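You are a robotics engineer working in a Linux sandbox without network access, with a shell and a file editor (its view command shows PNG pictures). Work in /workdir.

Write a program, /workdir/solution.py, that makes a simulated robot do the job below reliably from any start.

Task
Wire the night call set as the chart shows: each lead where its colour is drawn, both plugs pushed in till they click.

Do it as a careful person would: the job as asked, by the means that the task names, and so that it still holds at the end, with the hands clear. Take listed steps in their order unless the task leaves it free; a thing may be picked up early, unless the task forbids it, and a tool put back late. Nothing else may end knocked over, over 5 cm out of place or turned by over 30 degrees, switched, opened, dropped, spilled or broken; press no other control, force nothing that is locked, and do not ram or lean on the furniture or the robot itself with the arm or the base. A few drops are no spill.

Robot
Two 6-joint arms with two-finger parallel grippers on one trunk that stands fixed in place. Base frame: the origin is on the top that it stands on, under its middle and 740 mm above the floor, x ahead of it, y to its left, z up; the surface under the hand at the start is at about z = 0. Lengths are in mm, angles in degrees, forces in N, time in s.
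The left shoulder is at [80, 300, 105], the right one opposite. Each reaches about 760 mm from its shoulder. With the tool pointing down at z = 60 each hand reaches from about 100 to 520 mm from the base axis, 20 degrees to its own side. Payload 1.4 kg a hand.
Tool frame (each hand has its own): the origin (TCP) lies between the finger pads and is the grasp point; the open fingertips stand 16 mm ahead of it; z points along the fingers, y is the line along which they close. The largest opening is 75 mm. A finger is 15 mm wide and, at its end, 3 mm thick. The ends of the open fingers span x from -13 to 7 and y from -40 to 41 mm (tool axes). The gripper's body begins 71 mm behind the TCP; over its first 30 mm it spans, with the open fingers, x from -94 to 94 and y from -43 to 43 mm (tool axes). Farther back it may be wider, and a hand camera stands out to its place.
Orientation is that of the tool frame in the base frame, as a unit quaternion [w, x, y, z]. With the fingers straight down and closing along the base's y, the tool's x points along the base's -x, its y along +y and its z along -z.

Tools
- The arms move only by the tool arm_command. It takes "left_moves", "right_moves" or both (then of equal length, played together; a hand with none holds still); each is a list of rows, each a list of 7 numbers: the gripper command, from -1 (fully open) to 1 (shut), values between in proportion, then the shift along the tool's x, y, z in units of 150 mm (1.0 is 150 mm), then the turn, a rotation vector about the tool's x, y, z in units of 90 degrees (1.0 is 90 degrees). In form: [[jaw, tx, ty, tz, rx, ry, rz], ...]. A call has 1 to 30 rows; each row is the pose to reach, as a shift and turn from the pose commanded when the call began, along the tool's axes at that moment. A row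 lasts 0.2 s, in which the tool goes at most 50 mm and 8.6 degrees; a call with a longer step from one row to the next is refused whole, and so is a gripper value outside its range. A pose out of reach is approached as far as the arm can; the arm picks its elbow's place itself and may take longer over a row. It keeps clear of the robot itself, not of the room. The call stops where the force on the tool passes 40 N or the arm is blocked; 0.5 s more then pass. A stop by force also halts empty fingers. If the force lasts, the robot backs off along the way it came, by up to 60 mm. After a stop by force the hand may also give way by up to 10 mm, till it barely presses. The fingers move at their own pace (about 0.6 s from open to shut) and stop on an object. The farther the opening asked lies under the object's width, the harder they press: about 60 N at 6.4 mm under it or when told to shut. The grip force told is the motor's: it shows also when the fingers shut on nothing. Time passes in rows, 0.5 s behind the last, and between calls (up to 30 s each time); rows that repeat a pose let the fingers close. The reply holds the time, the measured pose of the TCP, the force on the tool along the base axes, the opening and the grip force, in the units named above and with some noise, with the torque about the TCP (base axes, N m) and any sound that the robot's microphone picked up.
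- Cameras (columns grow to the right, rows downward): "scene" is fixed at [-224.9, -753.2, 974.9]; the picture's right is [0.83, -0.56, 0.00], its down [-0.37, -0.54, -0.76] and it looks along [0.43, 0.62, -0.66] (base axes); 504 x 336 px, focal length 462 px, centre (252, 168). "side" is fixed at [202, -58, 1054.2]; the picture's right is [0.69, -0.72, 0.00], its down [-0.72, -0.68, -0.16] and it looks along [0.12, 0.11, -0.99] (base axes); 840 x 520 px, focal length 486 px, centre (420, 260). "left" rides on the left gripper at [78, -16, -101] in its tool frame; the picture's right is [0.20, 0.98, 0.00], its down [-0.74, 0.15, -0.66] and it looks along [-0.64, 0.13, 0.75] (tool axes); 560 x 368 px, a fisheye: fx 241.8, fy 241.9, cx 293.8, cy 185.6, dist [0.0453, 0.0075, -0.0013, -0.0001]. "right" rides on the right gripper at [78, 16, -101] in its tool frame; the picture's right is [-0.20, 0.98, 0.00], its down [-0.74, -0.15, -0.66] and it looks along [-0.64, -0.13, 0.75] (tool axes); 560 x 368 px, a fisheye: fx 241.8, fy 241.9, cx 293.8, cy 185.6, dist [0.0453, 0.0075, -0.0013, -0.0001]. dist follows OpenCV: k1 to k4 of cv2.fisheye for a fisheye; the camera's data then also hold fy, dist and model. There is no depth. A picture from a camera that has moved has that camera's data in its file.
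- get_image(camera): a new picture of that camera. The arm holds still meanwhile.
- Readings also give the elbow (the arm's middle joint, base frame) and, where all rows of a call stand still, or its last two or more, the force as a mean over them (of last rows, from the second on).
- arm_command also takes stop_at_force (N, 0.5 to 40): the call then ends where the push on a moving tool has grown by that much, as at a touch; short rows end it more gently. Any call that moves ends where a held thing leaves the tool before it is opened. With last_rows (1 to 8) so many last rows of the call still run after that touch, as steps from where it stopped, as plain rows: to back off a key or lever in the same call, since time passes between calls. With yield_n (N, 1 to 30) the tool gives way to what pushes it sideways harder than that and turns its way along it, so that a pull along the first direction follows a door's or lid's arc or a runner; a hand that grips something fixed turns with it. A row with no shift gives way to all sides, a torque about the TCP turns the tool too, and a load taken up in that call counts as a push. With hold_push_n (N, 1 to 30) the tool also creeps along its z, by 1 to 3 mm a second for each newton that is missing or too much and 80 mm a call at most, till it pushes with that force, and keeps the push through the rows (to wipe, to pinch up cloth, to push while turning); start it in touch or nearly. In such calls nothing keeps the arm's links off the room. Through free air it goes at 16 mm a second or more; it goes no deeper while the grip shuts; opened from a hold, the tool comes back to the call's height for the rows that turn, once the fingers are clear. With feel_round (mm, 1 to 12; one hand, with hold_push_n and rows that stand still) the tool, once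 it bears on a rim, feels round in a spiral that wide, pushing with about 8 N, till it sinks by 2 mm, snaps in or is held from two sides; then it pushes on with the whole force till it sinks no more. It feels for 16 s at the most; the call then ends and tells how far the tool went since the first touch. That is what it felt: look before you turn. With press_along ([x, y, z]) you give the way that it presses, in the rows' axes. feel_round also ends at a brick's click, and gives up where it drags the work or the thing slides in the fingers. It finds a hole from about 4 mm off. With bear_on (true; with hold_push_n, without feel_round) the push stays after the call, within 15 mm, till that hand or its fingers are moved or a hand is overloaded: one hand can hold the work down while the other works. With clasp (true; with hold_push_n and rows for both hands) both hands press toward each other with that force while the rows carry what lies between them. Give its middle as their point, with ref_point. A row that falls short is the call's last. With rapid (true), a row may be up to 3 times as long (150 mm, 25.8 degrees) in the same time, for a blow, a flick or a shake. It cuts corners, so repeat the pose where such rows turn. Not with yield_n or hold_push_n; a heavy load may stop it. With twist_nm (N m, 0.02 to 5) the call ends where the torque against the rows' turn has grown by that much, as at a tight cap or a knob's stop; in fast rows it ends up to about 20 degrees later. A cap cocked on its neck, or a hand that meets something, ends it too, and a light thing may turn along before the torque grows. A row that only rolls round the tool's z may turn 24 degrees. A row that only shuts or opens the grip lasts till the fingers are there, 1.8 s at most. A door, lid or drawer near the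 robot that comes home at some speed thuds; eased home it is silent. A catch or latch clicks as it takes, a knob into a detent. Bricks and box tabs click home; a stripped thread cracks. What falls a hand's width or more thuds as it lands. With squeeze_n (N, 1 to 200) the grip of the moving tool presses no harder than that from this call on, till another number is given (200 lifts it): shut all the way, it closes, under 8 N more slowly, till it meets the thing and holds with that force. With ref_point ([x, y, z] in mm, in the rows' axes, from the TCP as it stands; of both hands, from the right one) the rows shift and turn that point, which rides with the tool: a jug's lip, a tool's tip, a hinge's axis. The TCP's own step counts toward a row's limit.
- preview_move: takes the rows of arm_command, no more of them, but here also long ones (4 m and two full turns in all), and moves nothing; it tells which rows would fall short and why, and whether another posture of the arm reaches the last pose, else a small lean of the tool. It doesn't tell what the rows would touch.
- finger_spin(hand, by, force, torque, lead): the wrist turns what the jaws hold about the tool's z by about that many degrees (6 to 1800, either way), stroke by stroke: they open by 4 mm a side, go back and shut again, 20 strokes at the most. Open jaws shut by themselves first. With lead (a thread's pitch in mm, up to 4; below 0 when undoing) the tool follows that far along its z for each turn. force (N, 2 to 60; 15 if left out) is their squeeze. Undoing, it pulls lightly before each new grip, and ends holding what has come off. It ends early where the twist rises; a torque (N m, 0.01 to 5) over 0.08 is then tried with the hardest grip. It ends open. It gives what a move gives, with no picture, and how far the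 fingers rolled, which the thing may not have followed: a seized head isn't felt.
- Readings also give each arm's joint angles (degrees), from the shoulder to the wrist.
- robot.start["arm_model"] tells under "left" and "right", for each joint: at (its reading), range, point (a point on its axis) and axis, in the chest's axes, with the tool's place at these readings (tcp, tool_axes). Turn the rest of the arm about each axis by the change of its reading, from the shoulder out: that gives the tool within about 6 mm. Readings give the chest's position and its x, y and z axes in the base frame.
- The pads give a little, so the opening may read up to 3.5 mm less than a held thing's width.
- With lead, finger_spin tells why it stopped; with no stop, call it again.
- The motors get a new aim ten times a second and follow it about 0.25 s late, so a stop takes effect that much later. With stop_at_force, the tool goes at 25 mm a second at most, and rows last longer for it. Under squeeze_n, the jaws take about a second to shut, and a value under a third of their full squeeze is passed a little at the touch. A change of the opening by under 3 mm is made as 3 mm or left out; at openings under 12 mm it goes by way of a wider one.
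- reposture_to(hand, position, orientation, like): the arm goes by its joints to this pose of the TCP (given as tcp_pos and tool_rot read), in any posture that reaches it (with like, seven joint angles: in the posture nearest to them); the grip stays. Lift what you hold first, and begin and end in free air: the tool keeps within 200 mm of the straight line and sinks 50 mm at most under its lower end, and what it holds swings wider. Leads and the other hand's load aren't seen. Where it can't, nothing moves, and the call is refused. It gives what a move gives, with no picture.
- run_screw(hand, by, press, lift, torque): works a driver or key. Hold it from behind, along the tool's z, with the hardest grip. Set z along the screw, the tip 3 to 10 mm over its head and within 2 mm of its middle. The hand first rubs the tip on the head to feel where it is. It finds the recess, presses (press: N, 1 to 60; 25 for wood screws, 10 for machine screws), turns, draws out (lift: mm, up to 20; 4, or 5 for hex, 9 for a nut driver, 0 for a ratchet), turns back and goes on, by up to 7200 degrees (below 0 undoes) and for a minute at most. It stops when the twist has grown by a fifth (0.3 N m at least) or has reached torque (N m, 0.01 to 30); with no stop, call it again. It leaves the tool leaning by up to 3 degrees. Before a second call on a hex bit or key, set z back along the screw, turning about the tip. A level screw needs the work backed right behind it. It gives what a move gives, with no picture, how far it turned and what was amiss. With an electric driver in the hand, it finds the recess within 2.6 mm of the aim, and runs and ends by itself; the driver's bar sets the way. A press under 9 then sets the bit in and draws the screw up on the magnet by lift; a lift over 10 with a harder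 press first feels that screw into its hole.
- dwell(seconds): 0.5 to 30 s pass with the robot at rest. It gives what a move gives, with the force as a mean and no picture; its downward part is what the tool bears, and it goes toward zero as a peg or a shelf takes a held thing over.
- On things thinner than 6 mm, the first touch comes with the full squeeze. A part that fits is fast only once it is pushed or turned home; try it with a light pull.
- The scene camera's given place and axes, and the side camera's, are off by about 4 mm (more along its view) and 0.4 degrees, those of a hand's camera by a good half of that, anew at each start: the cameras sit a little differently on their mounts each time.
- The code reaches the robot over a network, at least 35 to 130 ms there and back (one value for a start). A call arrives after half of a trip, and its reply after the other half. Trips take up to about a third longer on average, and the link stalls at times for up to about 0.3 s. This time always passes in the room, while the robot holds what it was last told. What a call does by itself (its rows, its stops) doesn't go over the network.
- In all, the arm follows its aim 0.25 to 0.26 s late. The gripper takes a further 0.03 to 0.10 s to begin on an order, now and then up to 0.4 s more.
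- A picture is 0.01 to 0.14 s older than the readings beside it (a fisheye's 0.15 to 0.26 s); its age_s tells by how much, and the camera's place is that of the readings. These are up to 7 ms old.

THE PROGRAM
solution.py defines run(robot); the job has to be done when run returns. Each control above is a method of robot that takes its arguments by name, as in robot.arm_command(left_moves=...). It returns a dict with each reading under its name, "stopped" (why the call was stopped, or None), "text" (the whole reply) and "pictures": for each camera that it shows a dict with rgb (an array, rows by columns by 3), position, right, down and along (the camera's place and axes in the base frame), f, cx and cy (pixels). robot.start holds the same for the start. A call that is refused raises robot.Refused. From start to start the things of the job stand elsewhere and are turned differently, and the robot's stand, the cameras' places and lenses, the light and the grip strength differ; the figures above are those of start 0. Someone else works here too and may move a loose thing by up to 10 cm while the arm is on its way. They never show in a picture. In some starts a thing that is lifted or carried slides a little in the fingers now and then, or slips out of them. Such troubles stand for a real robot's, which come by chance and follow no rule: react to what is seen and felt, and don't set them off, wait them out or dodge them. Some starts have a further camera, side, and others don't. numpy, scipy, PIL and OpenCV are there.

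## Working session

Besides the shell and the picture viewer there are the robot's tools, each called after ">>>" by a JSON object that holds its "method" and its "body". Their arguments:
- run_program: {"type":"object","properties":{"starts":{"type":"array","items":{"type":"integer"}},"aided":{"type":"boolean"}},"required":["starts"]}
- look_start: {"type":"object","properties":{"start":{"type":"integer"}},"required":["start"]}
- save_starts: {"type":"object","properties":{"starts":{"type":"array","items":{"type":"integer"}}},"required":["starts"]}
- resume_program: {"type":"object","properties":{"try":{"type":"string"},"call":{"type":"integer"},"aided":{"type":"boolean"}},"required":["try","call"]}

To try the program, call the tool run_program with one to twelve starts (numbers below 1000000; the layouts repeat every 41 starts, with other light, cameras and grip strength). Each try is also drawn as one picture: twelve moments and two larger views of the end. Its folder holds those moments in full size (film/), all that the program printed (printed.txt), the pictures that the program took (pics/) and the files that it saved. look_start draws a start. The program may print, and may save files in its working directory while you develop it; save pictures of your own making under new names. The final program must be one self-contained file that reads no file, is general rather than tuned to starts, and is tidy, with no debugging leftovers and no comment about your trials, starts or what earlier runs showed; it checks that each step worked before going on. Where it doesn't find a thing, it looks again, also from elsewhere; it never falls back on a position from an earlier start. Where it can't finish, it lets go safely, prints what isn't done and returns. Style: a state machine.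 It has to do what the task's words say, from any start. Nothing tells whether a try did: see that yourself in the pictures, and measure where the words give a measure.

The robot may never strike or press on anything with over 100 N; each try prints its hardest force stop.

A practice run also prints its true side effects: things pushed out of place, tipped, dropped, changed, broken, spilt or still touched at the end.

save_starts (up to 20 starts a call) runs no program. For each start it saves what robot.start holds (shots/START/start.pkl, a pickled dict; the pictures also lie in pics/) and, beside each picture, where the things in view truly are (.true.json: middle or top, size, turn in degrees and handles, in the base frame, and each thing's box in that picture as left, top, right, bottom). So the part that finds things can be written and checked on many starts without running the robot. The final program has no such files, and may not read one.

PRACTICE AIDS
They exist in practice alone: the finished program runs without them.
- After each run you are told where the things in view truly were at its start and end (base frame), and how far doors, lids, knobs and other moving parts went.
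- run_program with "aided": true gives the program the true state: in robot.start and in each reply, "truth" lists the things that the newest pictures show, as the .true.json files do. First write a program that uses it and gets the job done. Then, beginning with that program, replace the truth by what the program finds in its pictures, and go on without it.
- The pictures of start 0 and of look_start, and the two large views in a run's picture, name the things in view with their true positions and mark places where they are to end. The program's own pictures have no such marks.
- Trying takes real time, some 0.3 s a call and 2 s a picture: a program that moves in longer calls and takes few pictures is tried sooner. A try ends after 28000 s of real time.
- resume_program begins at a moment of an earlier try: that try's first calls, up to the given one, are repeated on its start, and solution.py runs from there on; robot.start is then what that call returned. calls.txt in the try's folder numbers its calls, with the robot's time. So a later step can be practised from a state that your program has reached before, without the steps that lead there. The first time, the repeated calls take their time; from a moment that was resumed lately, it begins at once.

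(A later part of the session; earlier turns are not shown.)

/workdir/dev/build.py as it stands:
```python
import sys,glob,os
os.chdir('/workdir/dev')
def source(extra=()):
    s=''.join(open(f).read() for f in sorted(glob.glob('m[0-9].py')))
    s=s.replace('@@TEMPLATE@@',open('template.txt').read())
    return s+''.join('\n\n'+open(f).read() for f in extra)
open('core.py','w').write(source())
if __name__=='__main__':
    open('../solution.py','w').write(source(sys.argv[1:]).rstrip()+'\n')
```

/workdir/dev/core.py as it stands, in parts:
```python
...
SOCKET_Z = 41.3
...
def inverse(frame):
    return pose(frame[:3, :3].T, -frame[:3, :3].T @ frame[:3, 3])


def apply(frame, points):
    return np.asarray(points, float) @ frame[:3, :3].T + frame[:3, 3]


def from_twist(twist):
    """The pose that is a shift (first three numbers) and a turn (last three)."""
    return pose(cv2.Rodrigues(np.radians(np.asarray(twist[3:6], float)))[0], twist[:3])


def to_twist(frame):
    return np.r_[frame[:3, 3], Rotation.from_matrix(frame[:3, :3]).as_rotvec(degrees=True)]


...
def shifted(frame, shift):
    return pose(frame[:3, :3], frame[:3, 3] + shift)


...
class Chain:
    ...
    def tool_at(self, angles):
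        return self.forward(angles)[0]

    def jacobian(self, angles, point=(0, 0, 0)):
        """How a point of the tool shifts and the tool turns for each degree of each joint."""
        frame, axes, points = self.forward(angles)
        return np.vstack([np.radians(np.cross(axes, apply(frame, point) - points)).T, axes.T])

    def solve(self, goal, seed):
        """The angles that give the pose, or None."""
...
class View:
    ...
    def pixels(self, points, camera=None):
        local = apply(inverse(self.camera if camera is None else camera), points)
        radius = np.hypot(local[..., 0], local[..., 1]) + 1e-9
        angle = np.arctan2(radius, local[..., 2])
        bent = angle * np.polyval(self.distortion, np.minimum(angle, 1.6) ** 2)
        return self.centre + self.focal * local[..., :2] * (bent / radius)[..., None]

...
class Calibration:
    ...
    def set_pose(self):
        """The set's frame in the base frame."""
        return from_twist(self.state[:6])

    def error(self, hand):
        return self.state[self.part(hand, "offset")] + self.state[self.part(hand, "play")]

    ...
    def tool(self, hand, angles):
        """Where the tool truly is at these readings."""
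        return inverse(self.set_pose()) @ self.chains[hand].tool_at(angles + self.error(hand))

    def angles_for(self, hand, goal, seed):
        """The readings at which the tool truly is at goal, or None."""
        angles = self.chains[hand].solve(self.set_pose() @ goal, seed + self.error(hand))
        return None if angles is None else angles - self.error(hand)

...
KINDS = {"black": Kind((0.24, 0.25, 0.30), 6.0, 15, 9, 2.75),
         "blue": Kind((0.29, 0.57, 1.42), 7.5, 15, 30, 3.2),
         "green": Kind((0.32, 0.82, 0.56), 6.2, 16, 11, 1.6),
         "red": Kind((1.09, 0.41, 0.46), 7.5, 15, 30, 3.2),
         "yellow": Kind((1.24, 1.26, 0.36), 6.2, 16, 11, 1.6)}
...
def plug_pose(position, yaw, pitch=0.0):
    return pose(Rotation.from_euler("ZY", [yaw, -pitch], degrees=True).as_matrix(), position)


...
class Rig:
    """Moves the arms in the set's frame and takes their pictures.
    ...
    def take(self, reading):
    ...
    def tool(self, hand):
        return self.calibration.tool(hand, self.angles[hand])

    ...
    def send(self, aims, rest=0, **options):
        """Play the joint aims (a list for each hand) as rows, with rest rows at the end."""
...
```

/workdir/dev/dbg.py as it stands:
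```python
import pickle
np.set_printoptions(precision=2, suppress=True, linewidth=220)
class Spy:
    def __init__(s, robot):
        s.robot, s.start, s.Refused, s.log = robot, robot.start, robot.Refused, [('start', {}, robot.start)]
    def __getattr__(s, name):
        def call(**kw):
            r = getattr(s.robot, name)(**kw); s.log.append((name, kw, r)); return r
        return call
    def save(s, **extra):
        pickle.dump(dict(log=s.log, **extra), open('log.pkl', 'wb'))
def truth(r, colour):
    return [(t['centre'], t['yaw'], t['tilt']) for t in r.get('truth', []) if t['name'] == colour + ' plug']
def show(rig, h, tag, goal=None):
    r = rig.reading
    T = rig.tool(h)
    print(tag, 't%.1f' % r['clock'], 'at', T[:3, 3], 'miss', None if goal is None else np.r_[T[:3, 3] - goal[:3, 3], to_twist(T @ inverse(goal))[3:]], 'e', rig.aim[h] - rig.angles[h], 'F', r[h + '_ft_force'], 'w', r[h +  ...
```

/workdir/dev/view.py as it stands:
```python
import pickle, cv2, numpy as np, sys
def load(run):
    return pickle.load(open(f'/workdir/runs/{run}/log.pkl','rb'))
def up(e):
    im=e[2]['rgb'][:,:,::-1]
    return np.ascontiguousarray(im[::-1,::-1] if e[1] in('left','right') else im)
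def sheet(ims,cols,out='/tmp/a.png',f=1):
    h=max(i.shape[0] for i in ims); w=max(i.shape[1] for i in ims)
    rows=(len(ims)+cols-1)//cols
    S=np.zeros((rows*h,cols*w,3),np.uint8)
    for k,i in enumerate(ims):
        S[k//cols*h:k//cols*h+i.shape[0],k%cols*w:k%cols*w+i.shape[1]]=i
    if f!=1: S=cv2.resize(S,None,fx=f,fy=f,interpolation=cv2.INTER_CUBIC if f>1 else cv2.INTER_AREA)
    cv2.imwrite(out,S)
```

View /tmp/a.png

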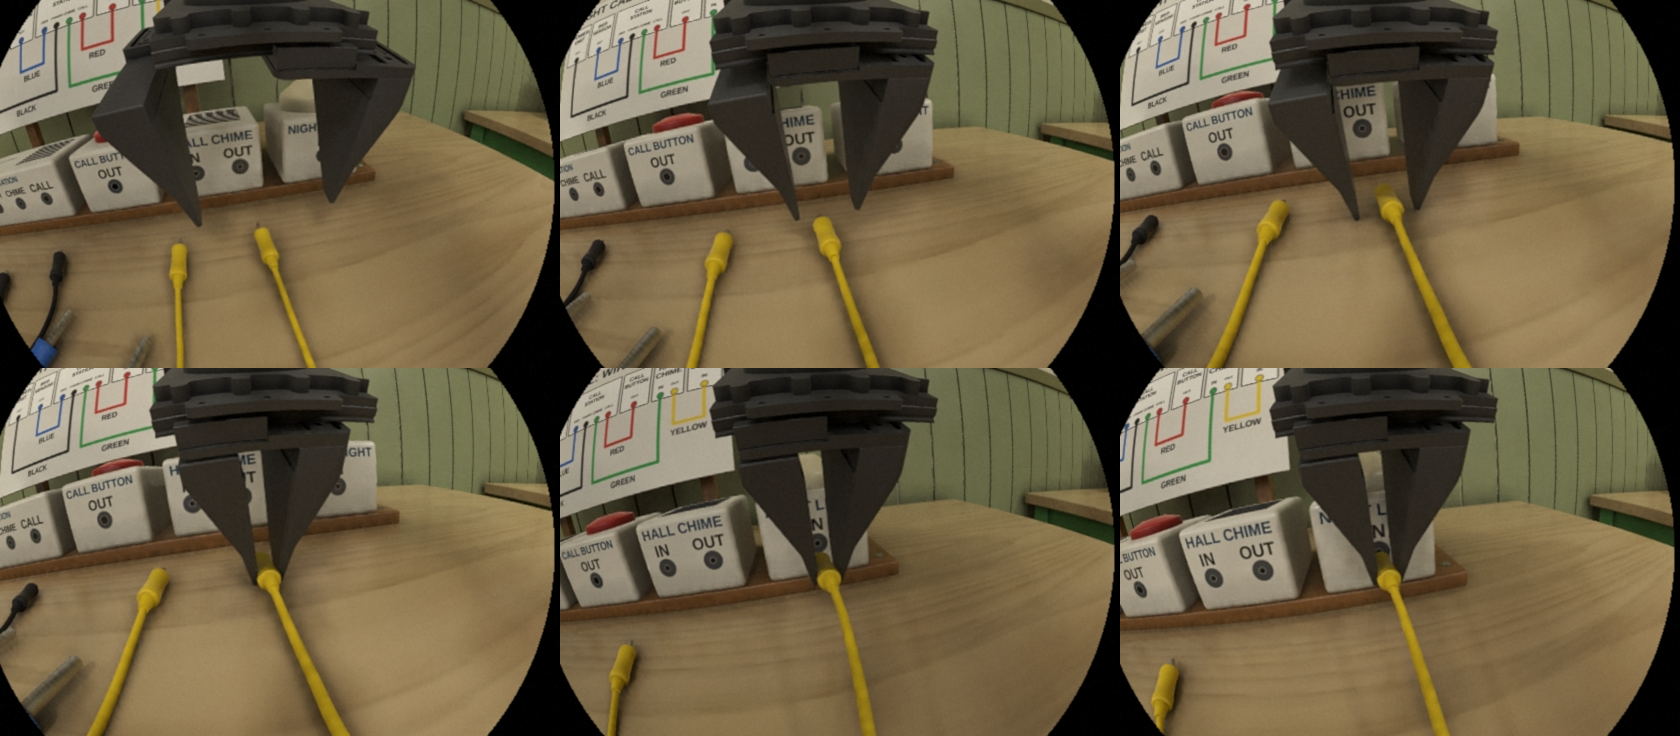

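```bash
cd /workdir/dev; cat > e4.py <<'EOF'
def resumed(robot, run):
    L = pickle.load(open(f'/workdir/runs/{run}/log.pkl','rb'))
    print(list(robot.start.keys()))
    spy = Spy(robot); spy.start = L['log'][0][2]
    rig = Rig(spy); rig.__dict__.update(L['rig']); rig.calibration.state = L['state']; rig.calibration.spread = L['spread']
    rig.calibration.last_angles = dict(rig.angles)
    rig.take([e[2] for e in L['log'] if e[0]=='arm_command'][-1])
    return spy, rig, L
def run(robot):
    robot, rig, L = resumed(robot, '005_start0'); cal = rig.calibration; h='right'; held = L['held']; k = KINDS['yellow']
    def tip(): return apply(rig.tool(h) @ held, [k.tip,0,0])
    def look():
        s, p = cal.state.copy(), cal.spread.copy()
        v = rig.look(h); print('  marks', v.marks, 'tip', tip(), to_twist(rig.tool(h) @ held)[3:], truth(robot.log[-1][2], 'yellow')); cal.state, cal.spread = s, p
    try:
        print('tip', tip())
        axis = held[:3,0]
        for push in (6, 14, 25):
            r = robot.arm_command(right_moves=[[1,0,0,0,0,0,0]]*15, hold_push_n=push, press_along=list(map(float,axis)))
            rig.take(r); show(rig,h,'push%d'%push); print(r['text']); print('tip', tip()); look()
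        r = robot.arm_command(right_moves=[[1,0,0,0,0,0,0]]*3, hold_push_n=25, press_along=list(map(float,axis)), feel_round=3)
        rig.take(r); show(rig,h,'feel'); print(r['text']); print('tip', tip()); look()
    finally:
        robot.save()
EOF
python3 build.py dbg.py e4.py
```

```text
(no output)
```

>>> {"method": "resume_program", "body": {"try": "005_start0", "call": 34, "aided": true}}

```text
start 0: the program ran to its end; ended at 55 s after 8 calls; force stops 0; side effects: call yellow lead b is still touched; picture: runs/006_start0/film.png
truly, at the start (base frame, mm): black lead middle [285.0, -25.0, 2.0]; black plug middle [380.0, 11.0, 6.0], turned -68.0 degrees; black plug middle [406.0, -52.0, 6.0], turned -68.0 degrees; blue lead middle [197.0, -76.0, 3.0]; blue plug middle [325.0, -81.0, 8.0], turned -108.0 degrees; blue plug middle [304.0, -146.0, 8.0], turned -108.0 degrees; red lead middle [243.0, 119.0, 3.0]; red plug middle [348.0, 191.0, 8.0], turned -71.0 degrees; red plug middle [370.0, 126.0, 8.0], turned -71.0 degrees; green lead middle [196.0, 273.0, 2.0]; green plug middle [303.0, 326.0, 6.0], turned -80.0 degrees; green plug middle [315.0, 259.0, 6.0], turned -80.0 degrees; yellow lead middle [287.0, -212.0, 2.0]; yellow plug middle [401.0, -171.0, 6.0], turned -87.0 degrees; yellow plug middle [404.0, -239.0, 6.0], turned -87.0 degrees
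truly, at the end (base frame, mm): black lead middle [285.0, -25.0, 2.0]; black plug middle [380.0, 11.0, 6.0], turned -68.0 degrees; black plug middle [406.0, -52.0, 6.0], turned -68.0 degrees; blue lead middle [197.0, -76.0, 3.0]; blue plug middle [325.0, -81.0, 8.0], turned -108.0 degrees; blue plug middle [304.0, -146.0, 8.0], turned -108.0 degrees; red lead middle [243.0, 119.0, 3.0]; red plug middle [348.0, 191.0, 8.0], turned -71.0 degrees; red plug middle [370.0, 126.0, 8.0], turned -71.0 degrees; green lead middle [196.0, 273.0, 2.0]; green plug middle [303.0, 326.0, 6.0], turned -80.0 degrees; green plug middle [315.0, 259.0, 6.0], turned -80.0 degrees; yellow lead middle [318.0, -273.0, 17.0]; yellow plug middle [403.0, -171.0, 6.0], turned -63.0 degrees; yellow plug middle [445.0, -313.0, 48.0], turned -90.0 degrees
  0.33] [([403.0, -171.0, 6.0], -66.0, 90), ([450.0, -315.0, 43.0], -89.0, 85)]
push25 t37.6 at [ -33.98 -312.53   54.97] miss None e [ -0.72 -21.72  32.43 -34.91  -1.28  -1.51] F [-27.2, 0.8, 10.9] w 10.7 59.6 None []
clock: 37.6
left_tcp_pos: [396.1, 295.1, 121.5]
left_tool_rot: [-0.005, 0.001, 1.0, -0.004]
left_ft_force: [-0.1, -0.8, 0.1]
left_mean force: [0.01, -0.05, 0.01]
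left_ft_torque: [0.03, 0.01, 0.01]
left_grip_width: 75.0
left_grasp_force: 0.0
left_joint angles: [0.6, 24.8, 0.0, 75.2, 80.6, 89.6, 0.5]
left_elbow: [191.1, 299.1, 345.1]
right_tcp_pos: [442.3, -313.7, 55.2]
right_tool_rot: [0.059, 0.006, 0.998, 0.014]
right_ft_force: [-27.2, 0.8, 10.9]
right_mean force: [-26.48, 0.63, 7.89]
right_ft_torque: [-0.27, -1.17, -0.15]
right_grip_width: 10.7
right_grasp_force: 59.6
right_joint angles: [-2.6, 29.1, 0.0, 83.1, 61.1, 88.1, -1.8]
right_elbow: [208.1, -307.0, 336.0]
right joints allow a turn about the tool's z of: [120.0, -120.0]
chest position: [0.0, -0.0, 105.0]
chest axes: [[1.0, 0.0, 0.0002], [0.0, 1.0, -0.0001], [-0.0002, 0.0001, 1.0]]
tip [  -5.44 -312.51   30.13]
  marks 9 tip [  -7.64 -314.07   30.37] [ 0.93 24.94 -0.77] [([403.0, -171.0, 6.0], -63.0, 90), ([444.0, -314.0, 45.0], -90.0, 83)]
feel t54.6 at [ -33.15 -315.64   58.99] miss None e [  1.54 -22.24  33.97 -36.4    3.17  -0.06] F [-11.9, 0.5, 9.4] w 10.7 59.9 None ['the right tool went since the first touch: [1.2, 0.1, 3.1]']
clock: 54.6
left_tcp_pos: [396.1, 295.1, 121.5]
left_tool_rot: [-0.005, 0.001, 1.0, -0.004]
left_ft_force: [0.2, 0.4, 0.1]
left_mean force: [-0.01, -0.13, -0.02]
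left_ft_torque: [0.0, 0.0, -0.01]
left_grip_width: 75.0
left_grasp_force: 0.1
left_joint angles: [0.6, 24.8, 0.0, 75.2, 80.6, 89.6, 0.5]
left_elbow: [191.1, 299.1, 345.1]
right_tcp_pos: [443.1, -317.1, 59.3]
right_tool_rot: [0.058, 0.011, 0.997, 0.051]
right_ft_force: [-11.9, 0.5, 9.4]
right_mean force: [-19.4, 4.26, 8.33]
right_ft_torque: [-0.03, -0.44, -0.16]
right_grip_width: 10.7
right_grasp_force: 59.9
right_joint angles: [-4.9, 29.7, 0.0, 81.4, 62.7, 83.7, -3.3]
right_elbow: [210.1, -312.9, 334.0]
right joints allow a turn about the tool's z of: [120.0, -110.0]
the right tool went since the first touch: [1.2, 0.1, 3.1]
chest position: [0.0, -0.0, 105.0]
chest axes: [[1.0, 0.0, 0.0001], [0.0, 1.0, -0.0001], [-0.0001, 0.0001, 1.0]]
tip [  -4.65 -313.95   34.16]
  marks 14 tip [  -8.05 -312.15   34.4 ] [ 5.59 25.35  0.08] [([403.0, -171.0, 6.0], -63.0, 90), ([445.0, -313.0, 48.0], -90.0, 82)]
```

```bash
cd /workdir/dev; grep -E "^(push|tip|feel|  marks|\[)" ../runs/006_start0/printed.txt | cut -c1-260;  python3 -c "
from view import *
L=load('006_start0')
ims=[np.ascontiguousarray(e[2]['pictures']['right']['rgb'][::-1,::-1,::-1])[60:300,140:400] for e in L['log'] if e[0]=='get_image']
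print(len(ims))
sheet(ims,4,f=1.6)
"
```

```text
['stopped', 'text', 'clock', 'left_tcp_pos', 'left_tool_rot', 'left_ft_force', 'left_ft_torque', 'left_grip_width', 'left_grasp_force', 'left_joint angles', 'left_elbow', 'right_tcp_pos', 'right_tool_rot', 'right_ft_force', 'right_ft_torque', 'right_grip_width
tip [  -3.46 -314.47   41.62]
push6 t30.1 at [ -35.93 -314.27   54.01] miss None e [-0.28 -3.27  5.25 -5.67 -0.59 -0.3 ] F [-10.4, 0.1, 3.9] w 10.7 60.0 None []
tip [  -0.49 -313.93   40.76]
  marks 13 tip [  -0.83 -314.92   40.98] [0.15 4.02 0.27] [([403.0, -171.0, 6.0], -67.0, 90), ([450.0, -315.0, 43.0], -89.0, 86)]
push14 t33.9 at [ -33.04 -313.58   54.1 ] miss None e [ -0.44  -9.5   14.54 -15.64  -0.67  -0.29] F [-16.8, -0.2, 7.1] w 10.7 60.1 None []
tip [   0.55 -313.09   36.68]
  marks 12 tip [  -0.53 -314.77   37.11] [ 0.46 11.04  0.33] [([403.0, -171.0, 6.0], -66.0, 90), ([450.0, -315.0, 43.0], -89.0, 85)]
push25 t37.6 at [ -33.98 -312.53   54.97] miss None e [ -0.72 -21.72  32.43 -34.91  -1.28  -1.51] F [-27.2, 0.8, 10.9] w 10.7 59.6 None []
tip [  -5.44 -312.51   30.13]
  marks 9 tip [  -7.64 -314.07   30.37] [ 0.93 24.94 -0.77] [([403.0, -171.0, 6.0], -63.0, 90), ([444.0, -314.0, 45.0], -90.0, 83)]
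feel t54.6 at [ -33.15 -315.64   58.99] miss None e [  1.54 -22.24  33.97 -36.4    3.17  -0.06] F [-11.9, 0.5, 9.4] w 10.7 59.9 None ['the right tool went since the first touch: [1.2, 0.1, 3.1]']
tip [  -4.65 -313.95   34.16]
  marks 14 tip [  -8.05 -312.15   34.4 ] [ 5.59 25.35  0.08] [([403.0, -171.0, 6.0], -63.0, 90), ([445.0, -313.0, 48.0], -90.0, 82)]
4
```

View /tmp/a.png

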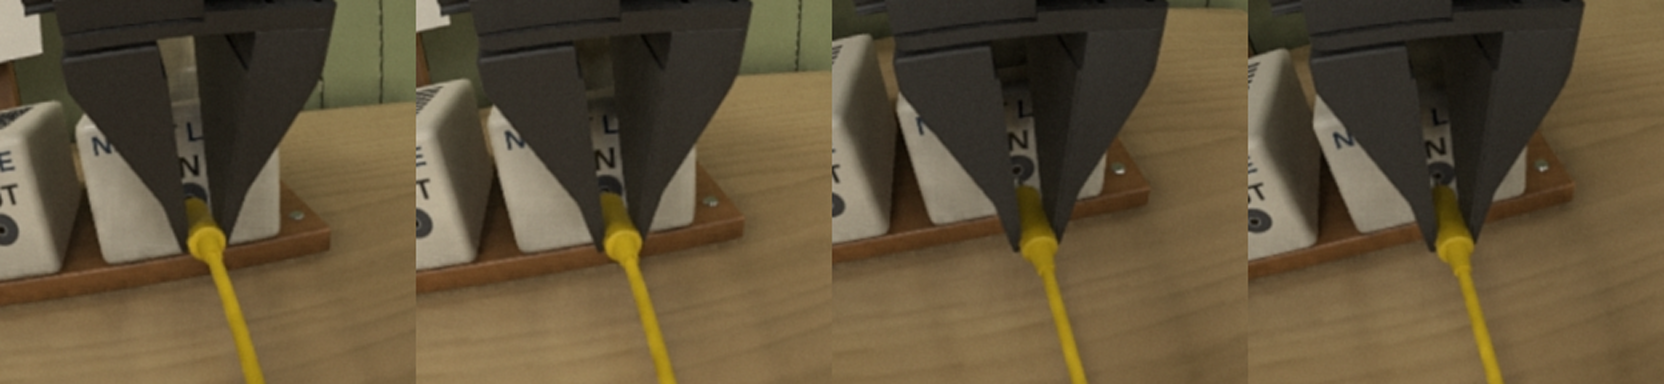

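```bash
cd /workdir/dev; cat > t7.py <<'EOF'
import build; from core import *; from view import *
np.set_printoptions(precision=2, suppress=True, linewidth=200)
L5=load('005_start0'); L=load('006_start0')
class R: start=L5['log'][0][2]
rig=Rig(R); cal=rig.calibration; h='right'; ch=rig.chains[h]
print('set', L5['state'][:6]); print(ch.points, ch.axes, ch.tool, ch.limits)
ims=[]
T0=ch.tool_at(L5['rig']['aim'][h]); held=L5['held']; ax=T0[:3,:3]@held[:3,0]
for name,kw,r in L5['log'][-2:]+L['log'][1:]:
    if name=='arm_command':
        rig.take(r); q=rig.angles[h]; J=ch.jacobian(q)
        W=np.r_[r.get(h+'_mean force',r[h+'_ft_force']), r[h+'_ft_torque']]
        tau=-(J[:3].T@W[:3]*57.296/1000+J[3:].T@W[3:]); print('q',q,'tau',tau)
        for d in (10,20,40,60,80,100,120):
            qa=ch.solve(shifted(T0,ax*d),q)
            if qa is not None: print('   d',d,'e',qa-q,'K',tau/np.radians(qa-q))
    else:
        cal.state=L5['state'].copy(); cal.spread=L5['spread'].copy()
        class RR:
            @staticmethod
            def get_image(camera): return r
        rig.robot=RR; v=rig.look(h)
        tr=[t for t in r['truth'] if t['name']=='yellow plug'][1]; print(tr)
        im=cv2.resize(v.rgb[:,:,::-1].astype(np.uint8),None,fx=8,fy=8,interpolation=cv2.INTER_CUBIC)
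        im=np.clip(im*1.5,0,255).astype(np.uint8)
        k=KINDS['yellow']
        P=inverse(cal.set_pose())@plug_pose(tr['centre'],tr['yaw']+90,tr['tilt']-90)@from_twist([-0.75,0,0,0,0,0])
        print(P[:3,3], apply(P,[k.tip,0,0]))
        for rings,c in ((k.grip,(0,0,255)),(k.boot,(0,0,255)),(k.rings((16,1.6),(27,1.6)),(255,255,0))):
            cv2.polylines(im,[cv2.convexHull(((v.pixels(apply(P,rings))+.5)*8).astype(np.int32))],True,c,1)
        a=np.linspace(0,6.28,30)
        cv2.polylines(im,[((v.pixels(np.c_[0*a,-315+8*np.cos(a),SOCKET_Z+8*np.sin(a)])+.5)*8).astype(np.int32)],True,(0,255,0),1)
        ims.append(np.ascontiguousarray(im[135*8:220*8,270*8:312*8][::-1,::-1]))
sheet(ims,5)
EOF
python3 t7.py
```

```text
set [474.8   -9.17  -0.14   0.07   0.02  -1.11]
[[  60.  -300.    64.1]
 [  80.  -299.8  105. ]
 [ 193.4 -298.8  343.4]
 [ 444.8 -296.5  363.7]
 [ 483.1 -296.1  289. ]
 [ 443.  -296.2  254.4]] [[ 0.    0.    1.  ]
 [-0.01  1.    0.  ]
 [-0.01  1.    0.  ]
 [-0.01  1.    0.  ]
 [-1.   -0.01  0.02]
 [-0.02  0.01 -1.  ]] [[  -1.      0.     -0.02  396.7 ]
 [   0.      1.      0.01 -295.2 ]
 [   0.02    0.01   -1.    124.2 ]
 [   0.      0.      0.      1.  ]] [[-148.  173.]
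 [ -88.  118.]
 [   2.  175.]
 [ -88.   88.]
 [   2.  178.]
 [-118.  118.]]
q [ -3.28   7.14 115.82  26.02  87.28  -3.11] tau [-0.35 -0.71 -1.64 -0.95  0.13 -0.12]
   d 10 e [ 0.02  2.37 -2.88  0.63 -0.36 -0.15] K [-1053.4    -17.1     32.6    -86.75   -20.29    45.11]
   d 20 e [ 0.13  4.43 -5.4   1.08 -0.3  -0.05] K [-150.44   -9.15   17.41  -50.37  -24.24  135.91]
   d 40 e [  0.34   8.54 -10.66   2.22  -0.19   0.13] K [-58.4   -4.74   8.82 -24.51 -37.74 -50.33]
   d 60 e [  0.53  12.68 -16.25   3.66  -0.1    0.29] K [-37.7   -3.19   5.79 -14.82 -75.51 -22.57]
   d 80 e [  0.7   16.88 -22.24   5.44  -0.01   0.44] K [ -28.56   -2.4     4.23   -9.99 -781.82  -15.07]
   d 100 e [  0.86  21.2  -28.69   7.56   0.07   0.57] K [-23.41  -1.91   3.28  -7.18 104.39 -11.58]
   d 120 e [  1.    25.73 -35.75  10.09   0.14   0.69] K [-20.1   -1.57   2.63  -5.38  51.34  -9.56]
{'name': 'yellow plug', 'centre': [447.0, -314.0, 41.0], 'size': [12.0, 12.0, 53.0], 'yaw': -89.0, 'tilt': 90, 'foot_top_z': [35.0, 48.0]}
[ -22.65 -305.26   41.54] [   4.34 -304.27   41.55]
q [ -3.1   10.7  110.14  31.95  87.45  -3.07] tau [ 0.01  0.08 -2.87 -2.35 -0.02 -0.03]
   d 10 e [-0.16 -1.2   2.8  -5.3  -0.53 -0.19] K [ -3.56  -3.64 -58.76  25.35   1.78   8.81]
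   d 20 e [-0.04  0.86  0.28 -4.85 -0.47 -0.09] K [ -12.89    5.06 -578.41   27.72    2.     18.07]
   d 40 e [ 0.17  4.97 -4.97 -3.71 -0.37  0.09] K [  3.38   0.88  33.1   36.21   2.59 -19.36]
   d 60 e [  0.36   9.11 -10.57  -2.26  -0.27   0.25] K [ 1.58  0.48 15.58 59.41  3.53 -6.77]
   d 80 e [  0.53  13.31 -16.55  -0.49  -0.18   0.4 ] K [  1.07   0.33   9.95 274.19   5.24  -4.27]
   d 100 e [  0.68  17.64 -23.01   1.63  -0.1    0.53] K [  0.83   0.25   7.16 -82.23   9.38  -3.19]
   d 120 e [  0.82  22.16 -30.06   4.16  -0.03   0.65] K [  0.68   0.2    5.48 -32.3   33.25  -2.6 ]
{'name': 'yellow plug', 'centre': [450.0, -315.0, 43.0], 'size': [12.0, 12.0, 53.0], 'yaw': -89.0, 'tilt': 86, 'foot_top_z': [35.0, 51.0]}
[ -19.71 -306.03   43.58] [   7.21 -305.05   41.7 ]
q [ -2.94  16.94 100.84  41.92  87.53  -3.07] tau [ 0.1   1.62 -3.25 -3.69  0.02 -0.01]
   d 10 e [ -0.32  -7.43  12.1  -15.27  -0.61  -0.19] K [-18.11 -12.51 -15.4   13.87  -2.16   3.4 ]
   d 20 e [ -0.21  -5.37   9.58 -14.82  -0.55  -0.09] K [-28.15 -17.31 -19.45  14.29  -2.38   7.18]
   d 40 e [  0.    -1.26   4.32 -13.68  -0.44   0.09] K [1425.11  -73.77  -43.12   15.48   -2.96   -6.86]
   d 60 e [  0.19   2.87  -1.27 -12.23  -0.35   0.25] K [ 30.1   32.34 146.39  17.31  -3.79  -2.49]
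   d 80 e [  0.36   7.08  -7.25 -10.46  -0.26   0.4 ] K [15.99 13.14 25.69 20.24 -5.07 -1.58]
   d 100 e [  0.52  11.4  -13.71  -8.33  -0.18   0.53] K [11.21  8.15 13.59 25.4  -7.3  -1.19]
   d 120 e [  0.66  15.93 -20.77  -5.81  -0.11   0.66] K [  8.81   5.84   8.97  36.46 -12.21  -0.97]
{'name': 'yellow plug', 'centre': [450.0, -315.0, 43.0], 'size': [12.0, 12.0, 53.0], 'yaw': -89.0, 'tilt': 85, 'foot_top_z': [35.0, 52.0]}
[ -19.42 -305.4    43.55] [   7.46 -304.41   41.2 ]
q [-2.66 29.16 82.95 61.18 88.13 -1.86] tau [ 0.27  2.72 -4.4  -5.4  -0.29 -0.11]
   d 10 e [ -0.6  -19.65  29.99 -34.54  -1.21  -1.4 ] K [-26.06  -7.94  -8.4    8.95  13.55   4.54]
   d 20 e [ -0.48 -17.59  27.47 -34.08  -1.15  -1.3 ] K [-32.24  -8.87  -9.17   9.07  14.24   4.88]
   d 40 e [ -0.27 -13.48  22.21 -32.95  -1.05  -1.12] K [-57.1  -11.57 -11.34   9.39  15.72   5.66]
   d 60 e [ -0.08  -9.34  16.62 -31.5   -0.95  -0.96] K [-185.7   -16.69  -15.16    9.82   17.32    6.62]
   d 80 e [  0.09  -5.14  10.63 -29.72  -0.86  -0.81] K [179.77 -30.34 -23.69  10.4   19.09   7.81]
   d 100 e [  0.24  -0.82   4.18 -27.6   -0.78  -0.68] K [  64.54 -191.3   -60.3    11.2    21.03    9.34]
   d 120 e [  0.38   3.71  -2.88 -25.07  -0.71  -0.56] K [40.74 42.06 87.49 12.33 23.18 11.36]
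{'name': 'yellow plug', 'centre': [444.0, -314.0, 45.0], 'size': [12.0, 12.0, 53.0], 'yaw': -90.0, 'tilt': 83, 'foot_top_z': [35.0, 54.0]}
[ -25.12 -304.09   45.57] [   1.68 -303.56   42.29]
q [-4.92 29.67 81.42 62.68 83.69 -3.31] tau [-1.14  2.57 -3.04 -4.49  0.58 -0.32]
   d 10 e [  1.66 -20.17  31.52 -36.03   3.23   0.05] K [ -39.31   -7.29   -5.53    7.14   10.32 -377.28]
   d 20 e [  1.78 -18.11  29.   -35.58   3.29   0.15] K [ -36.77   -8.12   -6.01    7.23   10.14 -125.11]
   d 40 e [  1.99 -14.    23.74 -34.44   3.4    0.33] K [-32.88 -10.51  -7.34   7.47   9.81 -56.13]
   d 60 e [  2.18  -9.86  18.15 -32.99   3.5    0.49] K [-30.02 -14.91  -9.6    7.8    9.54 -37.55]
   d 80 e [  2.35  -5.66  12.17 -31.22   3.58   0.64] K [-27.84 -25.99 -14.31   8.24   9.31 -28.91]
   d 100 e [  2.5   -1.33   5.71 -29.09   3.66   0.77] K [ -26.12 -110.45  -30.49    8.84    9.11  -23.92]
   d 120 e [  2.64   3.19  -1.35 -26.57   3.74   0.89] K [-24.72  46.03 129.41   9.68   8.93 -20.67]
{'name': 'yellow plug', 'centre': [445.0, -313.0, 48.0], 'size': [12.0, 12.0, 53.0], 'yaw': -90.0, 'tilt': 82, 'foot_top_z': [38.0, 58.0]}
[ -23.89 -302.31   48.48] [   2.84 -301.78   44.73]
```

View /tmp/a.png

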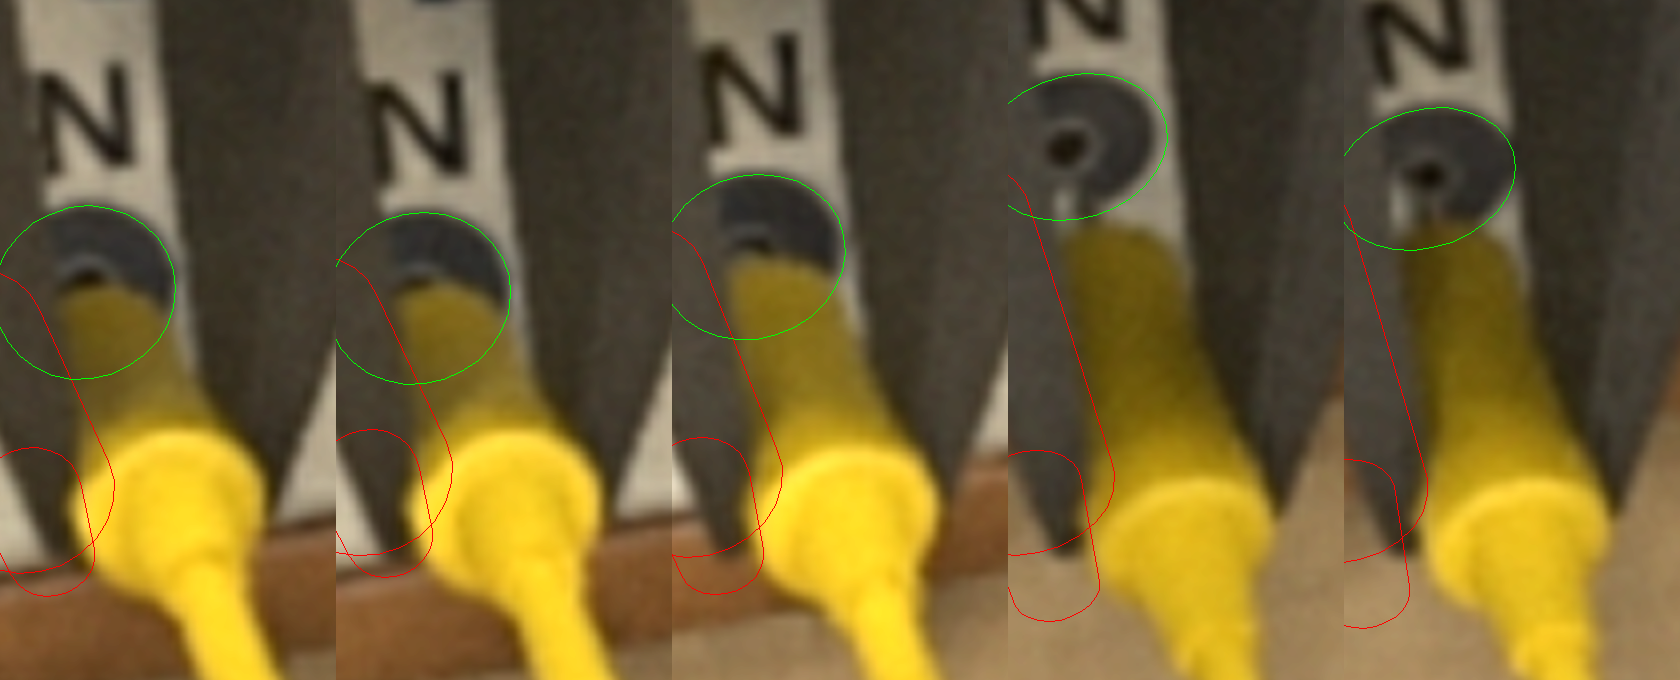

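```bash
cd /workdir/dev; python3 - <<'EOF'
s=open('e4.py').read()
open('res.py','w').write(s[:s.index('def run')].replace("    print(list(robot.start.keys()))\n",""))
EOF
cat > e5.py <<'EOF'
def run(robot):
    robot, rig, L = resumed(robot, '005_start0'); cal = rig.calibration; h='right'; held = L['held']; k = KINDS['yellow']
    K = np.array([80,80,80,10,10,10.])
    def tip(): return apply(rig.tool(h) @ held, [k.tip,0,0])
    def look():
        s, p = cal.state.copy(), cal.spread.copy()
        v = rig.look(h); print('  marks', v.marks, 'tip', tip(), to_twist(rig.tool(h) @ held)[3:], truth(robot.log[-1][2], 'yellow')[1:]); cal.state, cal.spread = s, p
    def at(d, dy=0, dz=0): return plug_pose([-k.tip-d, -315+dy, SOCKET_Z+dz], 0) @ inverse(held)
    try:
        print('tip', tip())
        q = cal.angles_for(h, at(-1), rig.angles[h])
        lead = rig.aim[h] - rig.angles[h]
        J = rig.chains[h].jacobian(q + cal.error(h), apply(held,[k.tip,0,0]))[:3]
        per = np.degrees(np.degrees(J.T @ cal.set_pose()[:3,0])/1000/K); print('per N', per)
        last = 0
        for F in (0, 2, 4, 7, 10, 14, 18, 22, 26):
            rig.send({h:[q + rig.sag[h] + per*f for f in np.linspace(last,F,4)[1:]]}, 1); last = F
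            show(rig,h,'push%d'%F); print('   tip', tip(), 'dq', rig.angles[h]-q); look()
            if rig.reading['stopped']: break
    finally:
        robot.save()
EOF
python3 build.py dbg.py res.py e5.py
```

```text
(no output)
```

>>> {"method": "resume_program", "body": {"try": "005_start0", "call": 34, "aided": true}}

```text
start 0: the program ran to its end; ended at 41 s after 18 calls; force stops 0; side effects: call yellow lead b is still touched; picture: runs/007_start0/film.png
truly, at the start (base frame, mm): black lead middle [285.0, -25.0, 2.0]; black plug middle [380.0, 11.0, 6.0], turned -68.0 degrees; black plug middle [406.0, -52.0, 6.0], turned -68.0 degrees; blue lead middle [197.0, -76.0, 3.0]; blue plug middle [325.0, -81.0, 8.0], turned -108.0 degrees; blue plug middle [304.0, -146.0, 8.0], turned -108.0 degrees; red lead middle [243.0, 119.0, 3.0]; red plug middle [348.0, 191.0, 8.0], turned -71.0 degrees; red plug middle [370.0, 126.0, 8.0], turned -71.0 degrees; green lead middle [196.0, 273.0, 2.0]; green plug middle [303.0, 326.0, 6.0], turned -80.0 degrees; green plug middle [315.0, 259.0, 6.0], turned -80.0 degrees; yellow lead middle [287.0, -212.0, 2.0]; yellow plug middle [401.0, -171.0, 6.0], turned -87.0 degrees; yellow plug middle [404.0, -239.0, 6.0], turned -87.0 degrees
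truly, at the end (base frame, mm): black lead middle [285.0, -25.0, 2.0]; black plug middle [380.0, 11.0, 6.0], turned -68.0 degrees; black plug middle [406.0, -52.0, 6.0], turned -68.0 degrees; blue lead middle [197.0, -76.0, 3.0]; blue plug middle [325.0, -81.0, 8.0], turned -108.0 degrees; blue plug middle [304.0, -146.0, 8.0], turned -108.0 degrees; red lead middle [243.0, 119.0, 3.0]; red plug middle [348.0, 191.0, 8.0], turned -71.0 degrees; red plug middle [370.0, 126.0, 8.0], turned -71.0 degrees; green lead middle [196.0, 273.0, 2.0]; green plug middle [303.0, 326.0, 6.0], turned -80.0 degrees; green plug middle [315.0, 259.0, 6.0], turned -80.0 degrees; yellow lead middle [328.0, -277.0, 12.0]; yellow plug middle [403.0, -171.0, 6.0], turned -64.0 degrees; yellow plug middle [462.0, -315.0, 42.0], turned -90.0 degrees
45  0.39 -0.34 -0.04 -0.02]
  marks 13 tip [   0.24 -315.16   42.42] [ 0.   -0.3   0.02] [([451.0, -315.0, 42.0], -89.0, 90)]
push4 t31.1 at [ -34.87 -313.78   53.43] miss None e [ 0.04  0.02 -1.1  -5.13 -0.14 -0.04] F [-5.6, -0.2, -1.2] w 10.7 60.1 None []
   tip [   1.53 -313.65   43.09] dq [ 0.18 -0.51  0.48 -0.63 -0.    0.13]
  marks 13 tip [   0.72 -315.17   42.21] [-0.01 -0.45 -0.1 ] [([451.0, -315.0, 42.0], -89.0, 90)]
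push7 t32.7 at [ -32.46 -313.88   53.79] miss None e [ 0.03 -0.24 -1.73 -8.72 -0.39 -0.07] F [-8.6, -0.7, -1.5] w 10.7 60.0 None []
   tip [   4.02 -313.79   43.76] dq [ 0.23 -0.38  0.41 -1.17  0.11  0.16]
  marks 12 tip [   2.75 -315.1    42.48] [-0.09 -0.8  -0.12] [([453.0, -315.0, 42.0], -89.0, 91)]
push10 t34.3 at [ -28.23 -313.56   53.72] miss None e [  0.11  -0.68  -2.41 -11.76  -0.2   -0.01] F [-7.2, 1.7, -2.4] w 10.7 60.4 None []
   tip [   8.39 -313.33   44.22] dq [ 0.18 -0.08  0.4  -2.27 -0.21  0.1 ]
  marks 12 tip [   6.58 -314.89   42.24] [ 0.05 -1.48  0.03] [([457.0, -315.0, 42.0], -89.0, 91)]
push14 t35.9 at [ -26.42 -313.36   54.29] miss None e [  0.06  -0.86  -3.4  -16.74  -0.51  -0.09] F [-13.0, -0.3, -2.8] w 10.7 59.9 None []
   tip [  10.28 -313.18   45.08] dq [ 0.28 -0.08  0.45 -2.8  -0.07  0.16]
  marks 12 tip [   7.85 -314.68   42.24] [-0.03 -1.77  0.02] [([458.0, -315.0, 42.0], -89.0, 92)]
push18 t37.6 at [ -21.38 -313.14   55.11] miss None e [  0.12  -1.35  -4.16 -21.14  -0.53  -0.16] F [-14.6, 0.6, -5.6] w 10.7 60.3 None ['heard: snap']
   tip [  15.47 -312.92   46.54] dq [ 0.27  0.23  0.28 -3.92 -0.22  0.23]
  marks 10 tip [  12.34 -314.49   42.9 ] [ 0.09 -2.54  0.  ] [([462.0, -315.0, 42.0], -89.0, 91)]
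push22 t39.2 at [ -20.37 -313.53   55.68] miss None e [  0.23  -1.48  -5.15 -26.33  -0.65  -0.12] F [-20.1, 0.6, -4.6] w 10.7 59.9 None []
   tip [  16.53 -313.31   47.32] dq [ 0.2   0.17  0.34 -4.24 -0.27  0.18]
  marks 10 tip [  13.05 -314.48   42.78] [ 0.08 -2.76  0.08] [([462.0, -315.0, 42.0], -89.0, 91)]
push26 t41.0 at [ -25.12 -314.25   52.79] miss None e [ 0.18 -0.3   0.31 -0.25  0.03  0.1 ] F [-0.3, 0.1, -6.1] w 10.7 60.2 stopped in row 4 (right hand): the arm was blocked; the commanded pose is now the measured one ['stops so far: 1', 'stopped in row 4 (right hand): the arm was blocked; the commanded pose is now the measured one']
   tip [  11.6  -314.16   43.66] dq [ 0.19  0.23  0.49 -3.27  0.03  0.17]
  marks 10 tip [  11.56 -315.67   43.18] [-0.1  -2.48 -0.17] [([462.0, -315.0, 42.0], -90.0, 91)]
```

```bash
cd /workdir/dev; cat > t8.py <<'EOF'
import pickle,numpy as np,cv2,sys
from view import sheet
ims=[]
for s in map(int,sys.argv[1:]):
    S=pickle.load(open(f'../shots/{s}/start.pkl','rb')); p=S['pictures']['side']
    xs,ys=np.arange(560,20,-1.5),np.arange(600,-480,-2.0+0.5)
    P=np.stack(np.broadcast_arrays(xs[:,None],ys[None],3.0),-1)-p['position']
    z=P@np.array(p['along']); u=p['cx']+p['f']*(P@np.array(p['right']))/z; v=p['cy']+p['f']*(P@np.array(p['down']))/z
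    im=cv2.remap(p['rgb'][:,:,::-1].copy(),u.astype('f4'),v.astype('f4'),cv2.INTER_CUBIC)
    cv2.putText(im,str(s),(5,25),0,0.8,(255,255,255),2); ims.append(im)
sheet(ims,3,f=0.85)
EOF
python3 t8.py 0 1 2 3 4 5 6 7 8 9 10 11
```

```text
(no output)
```

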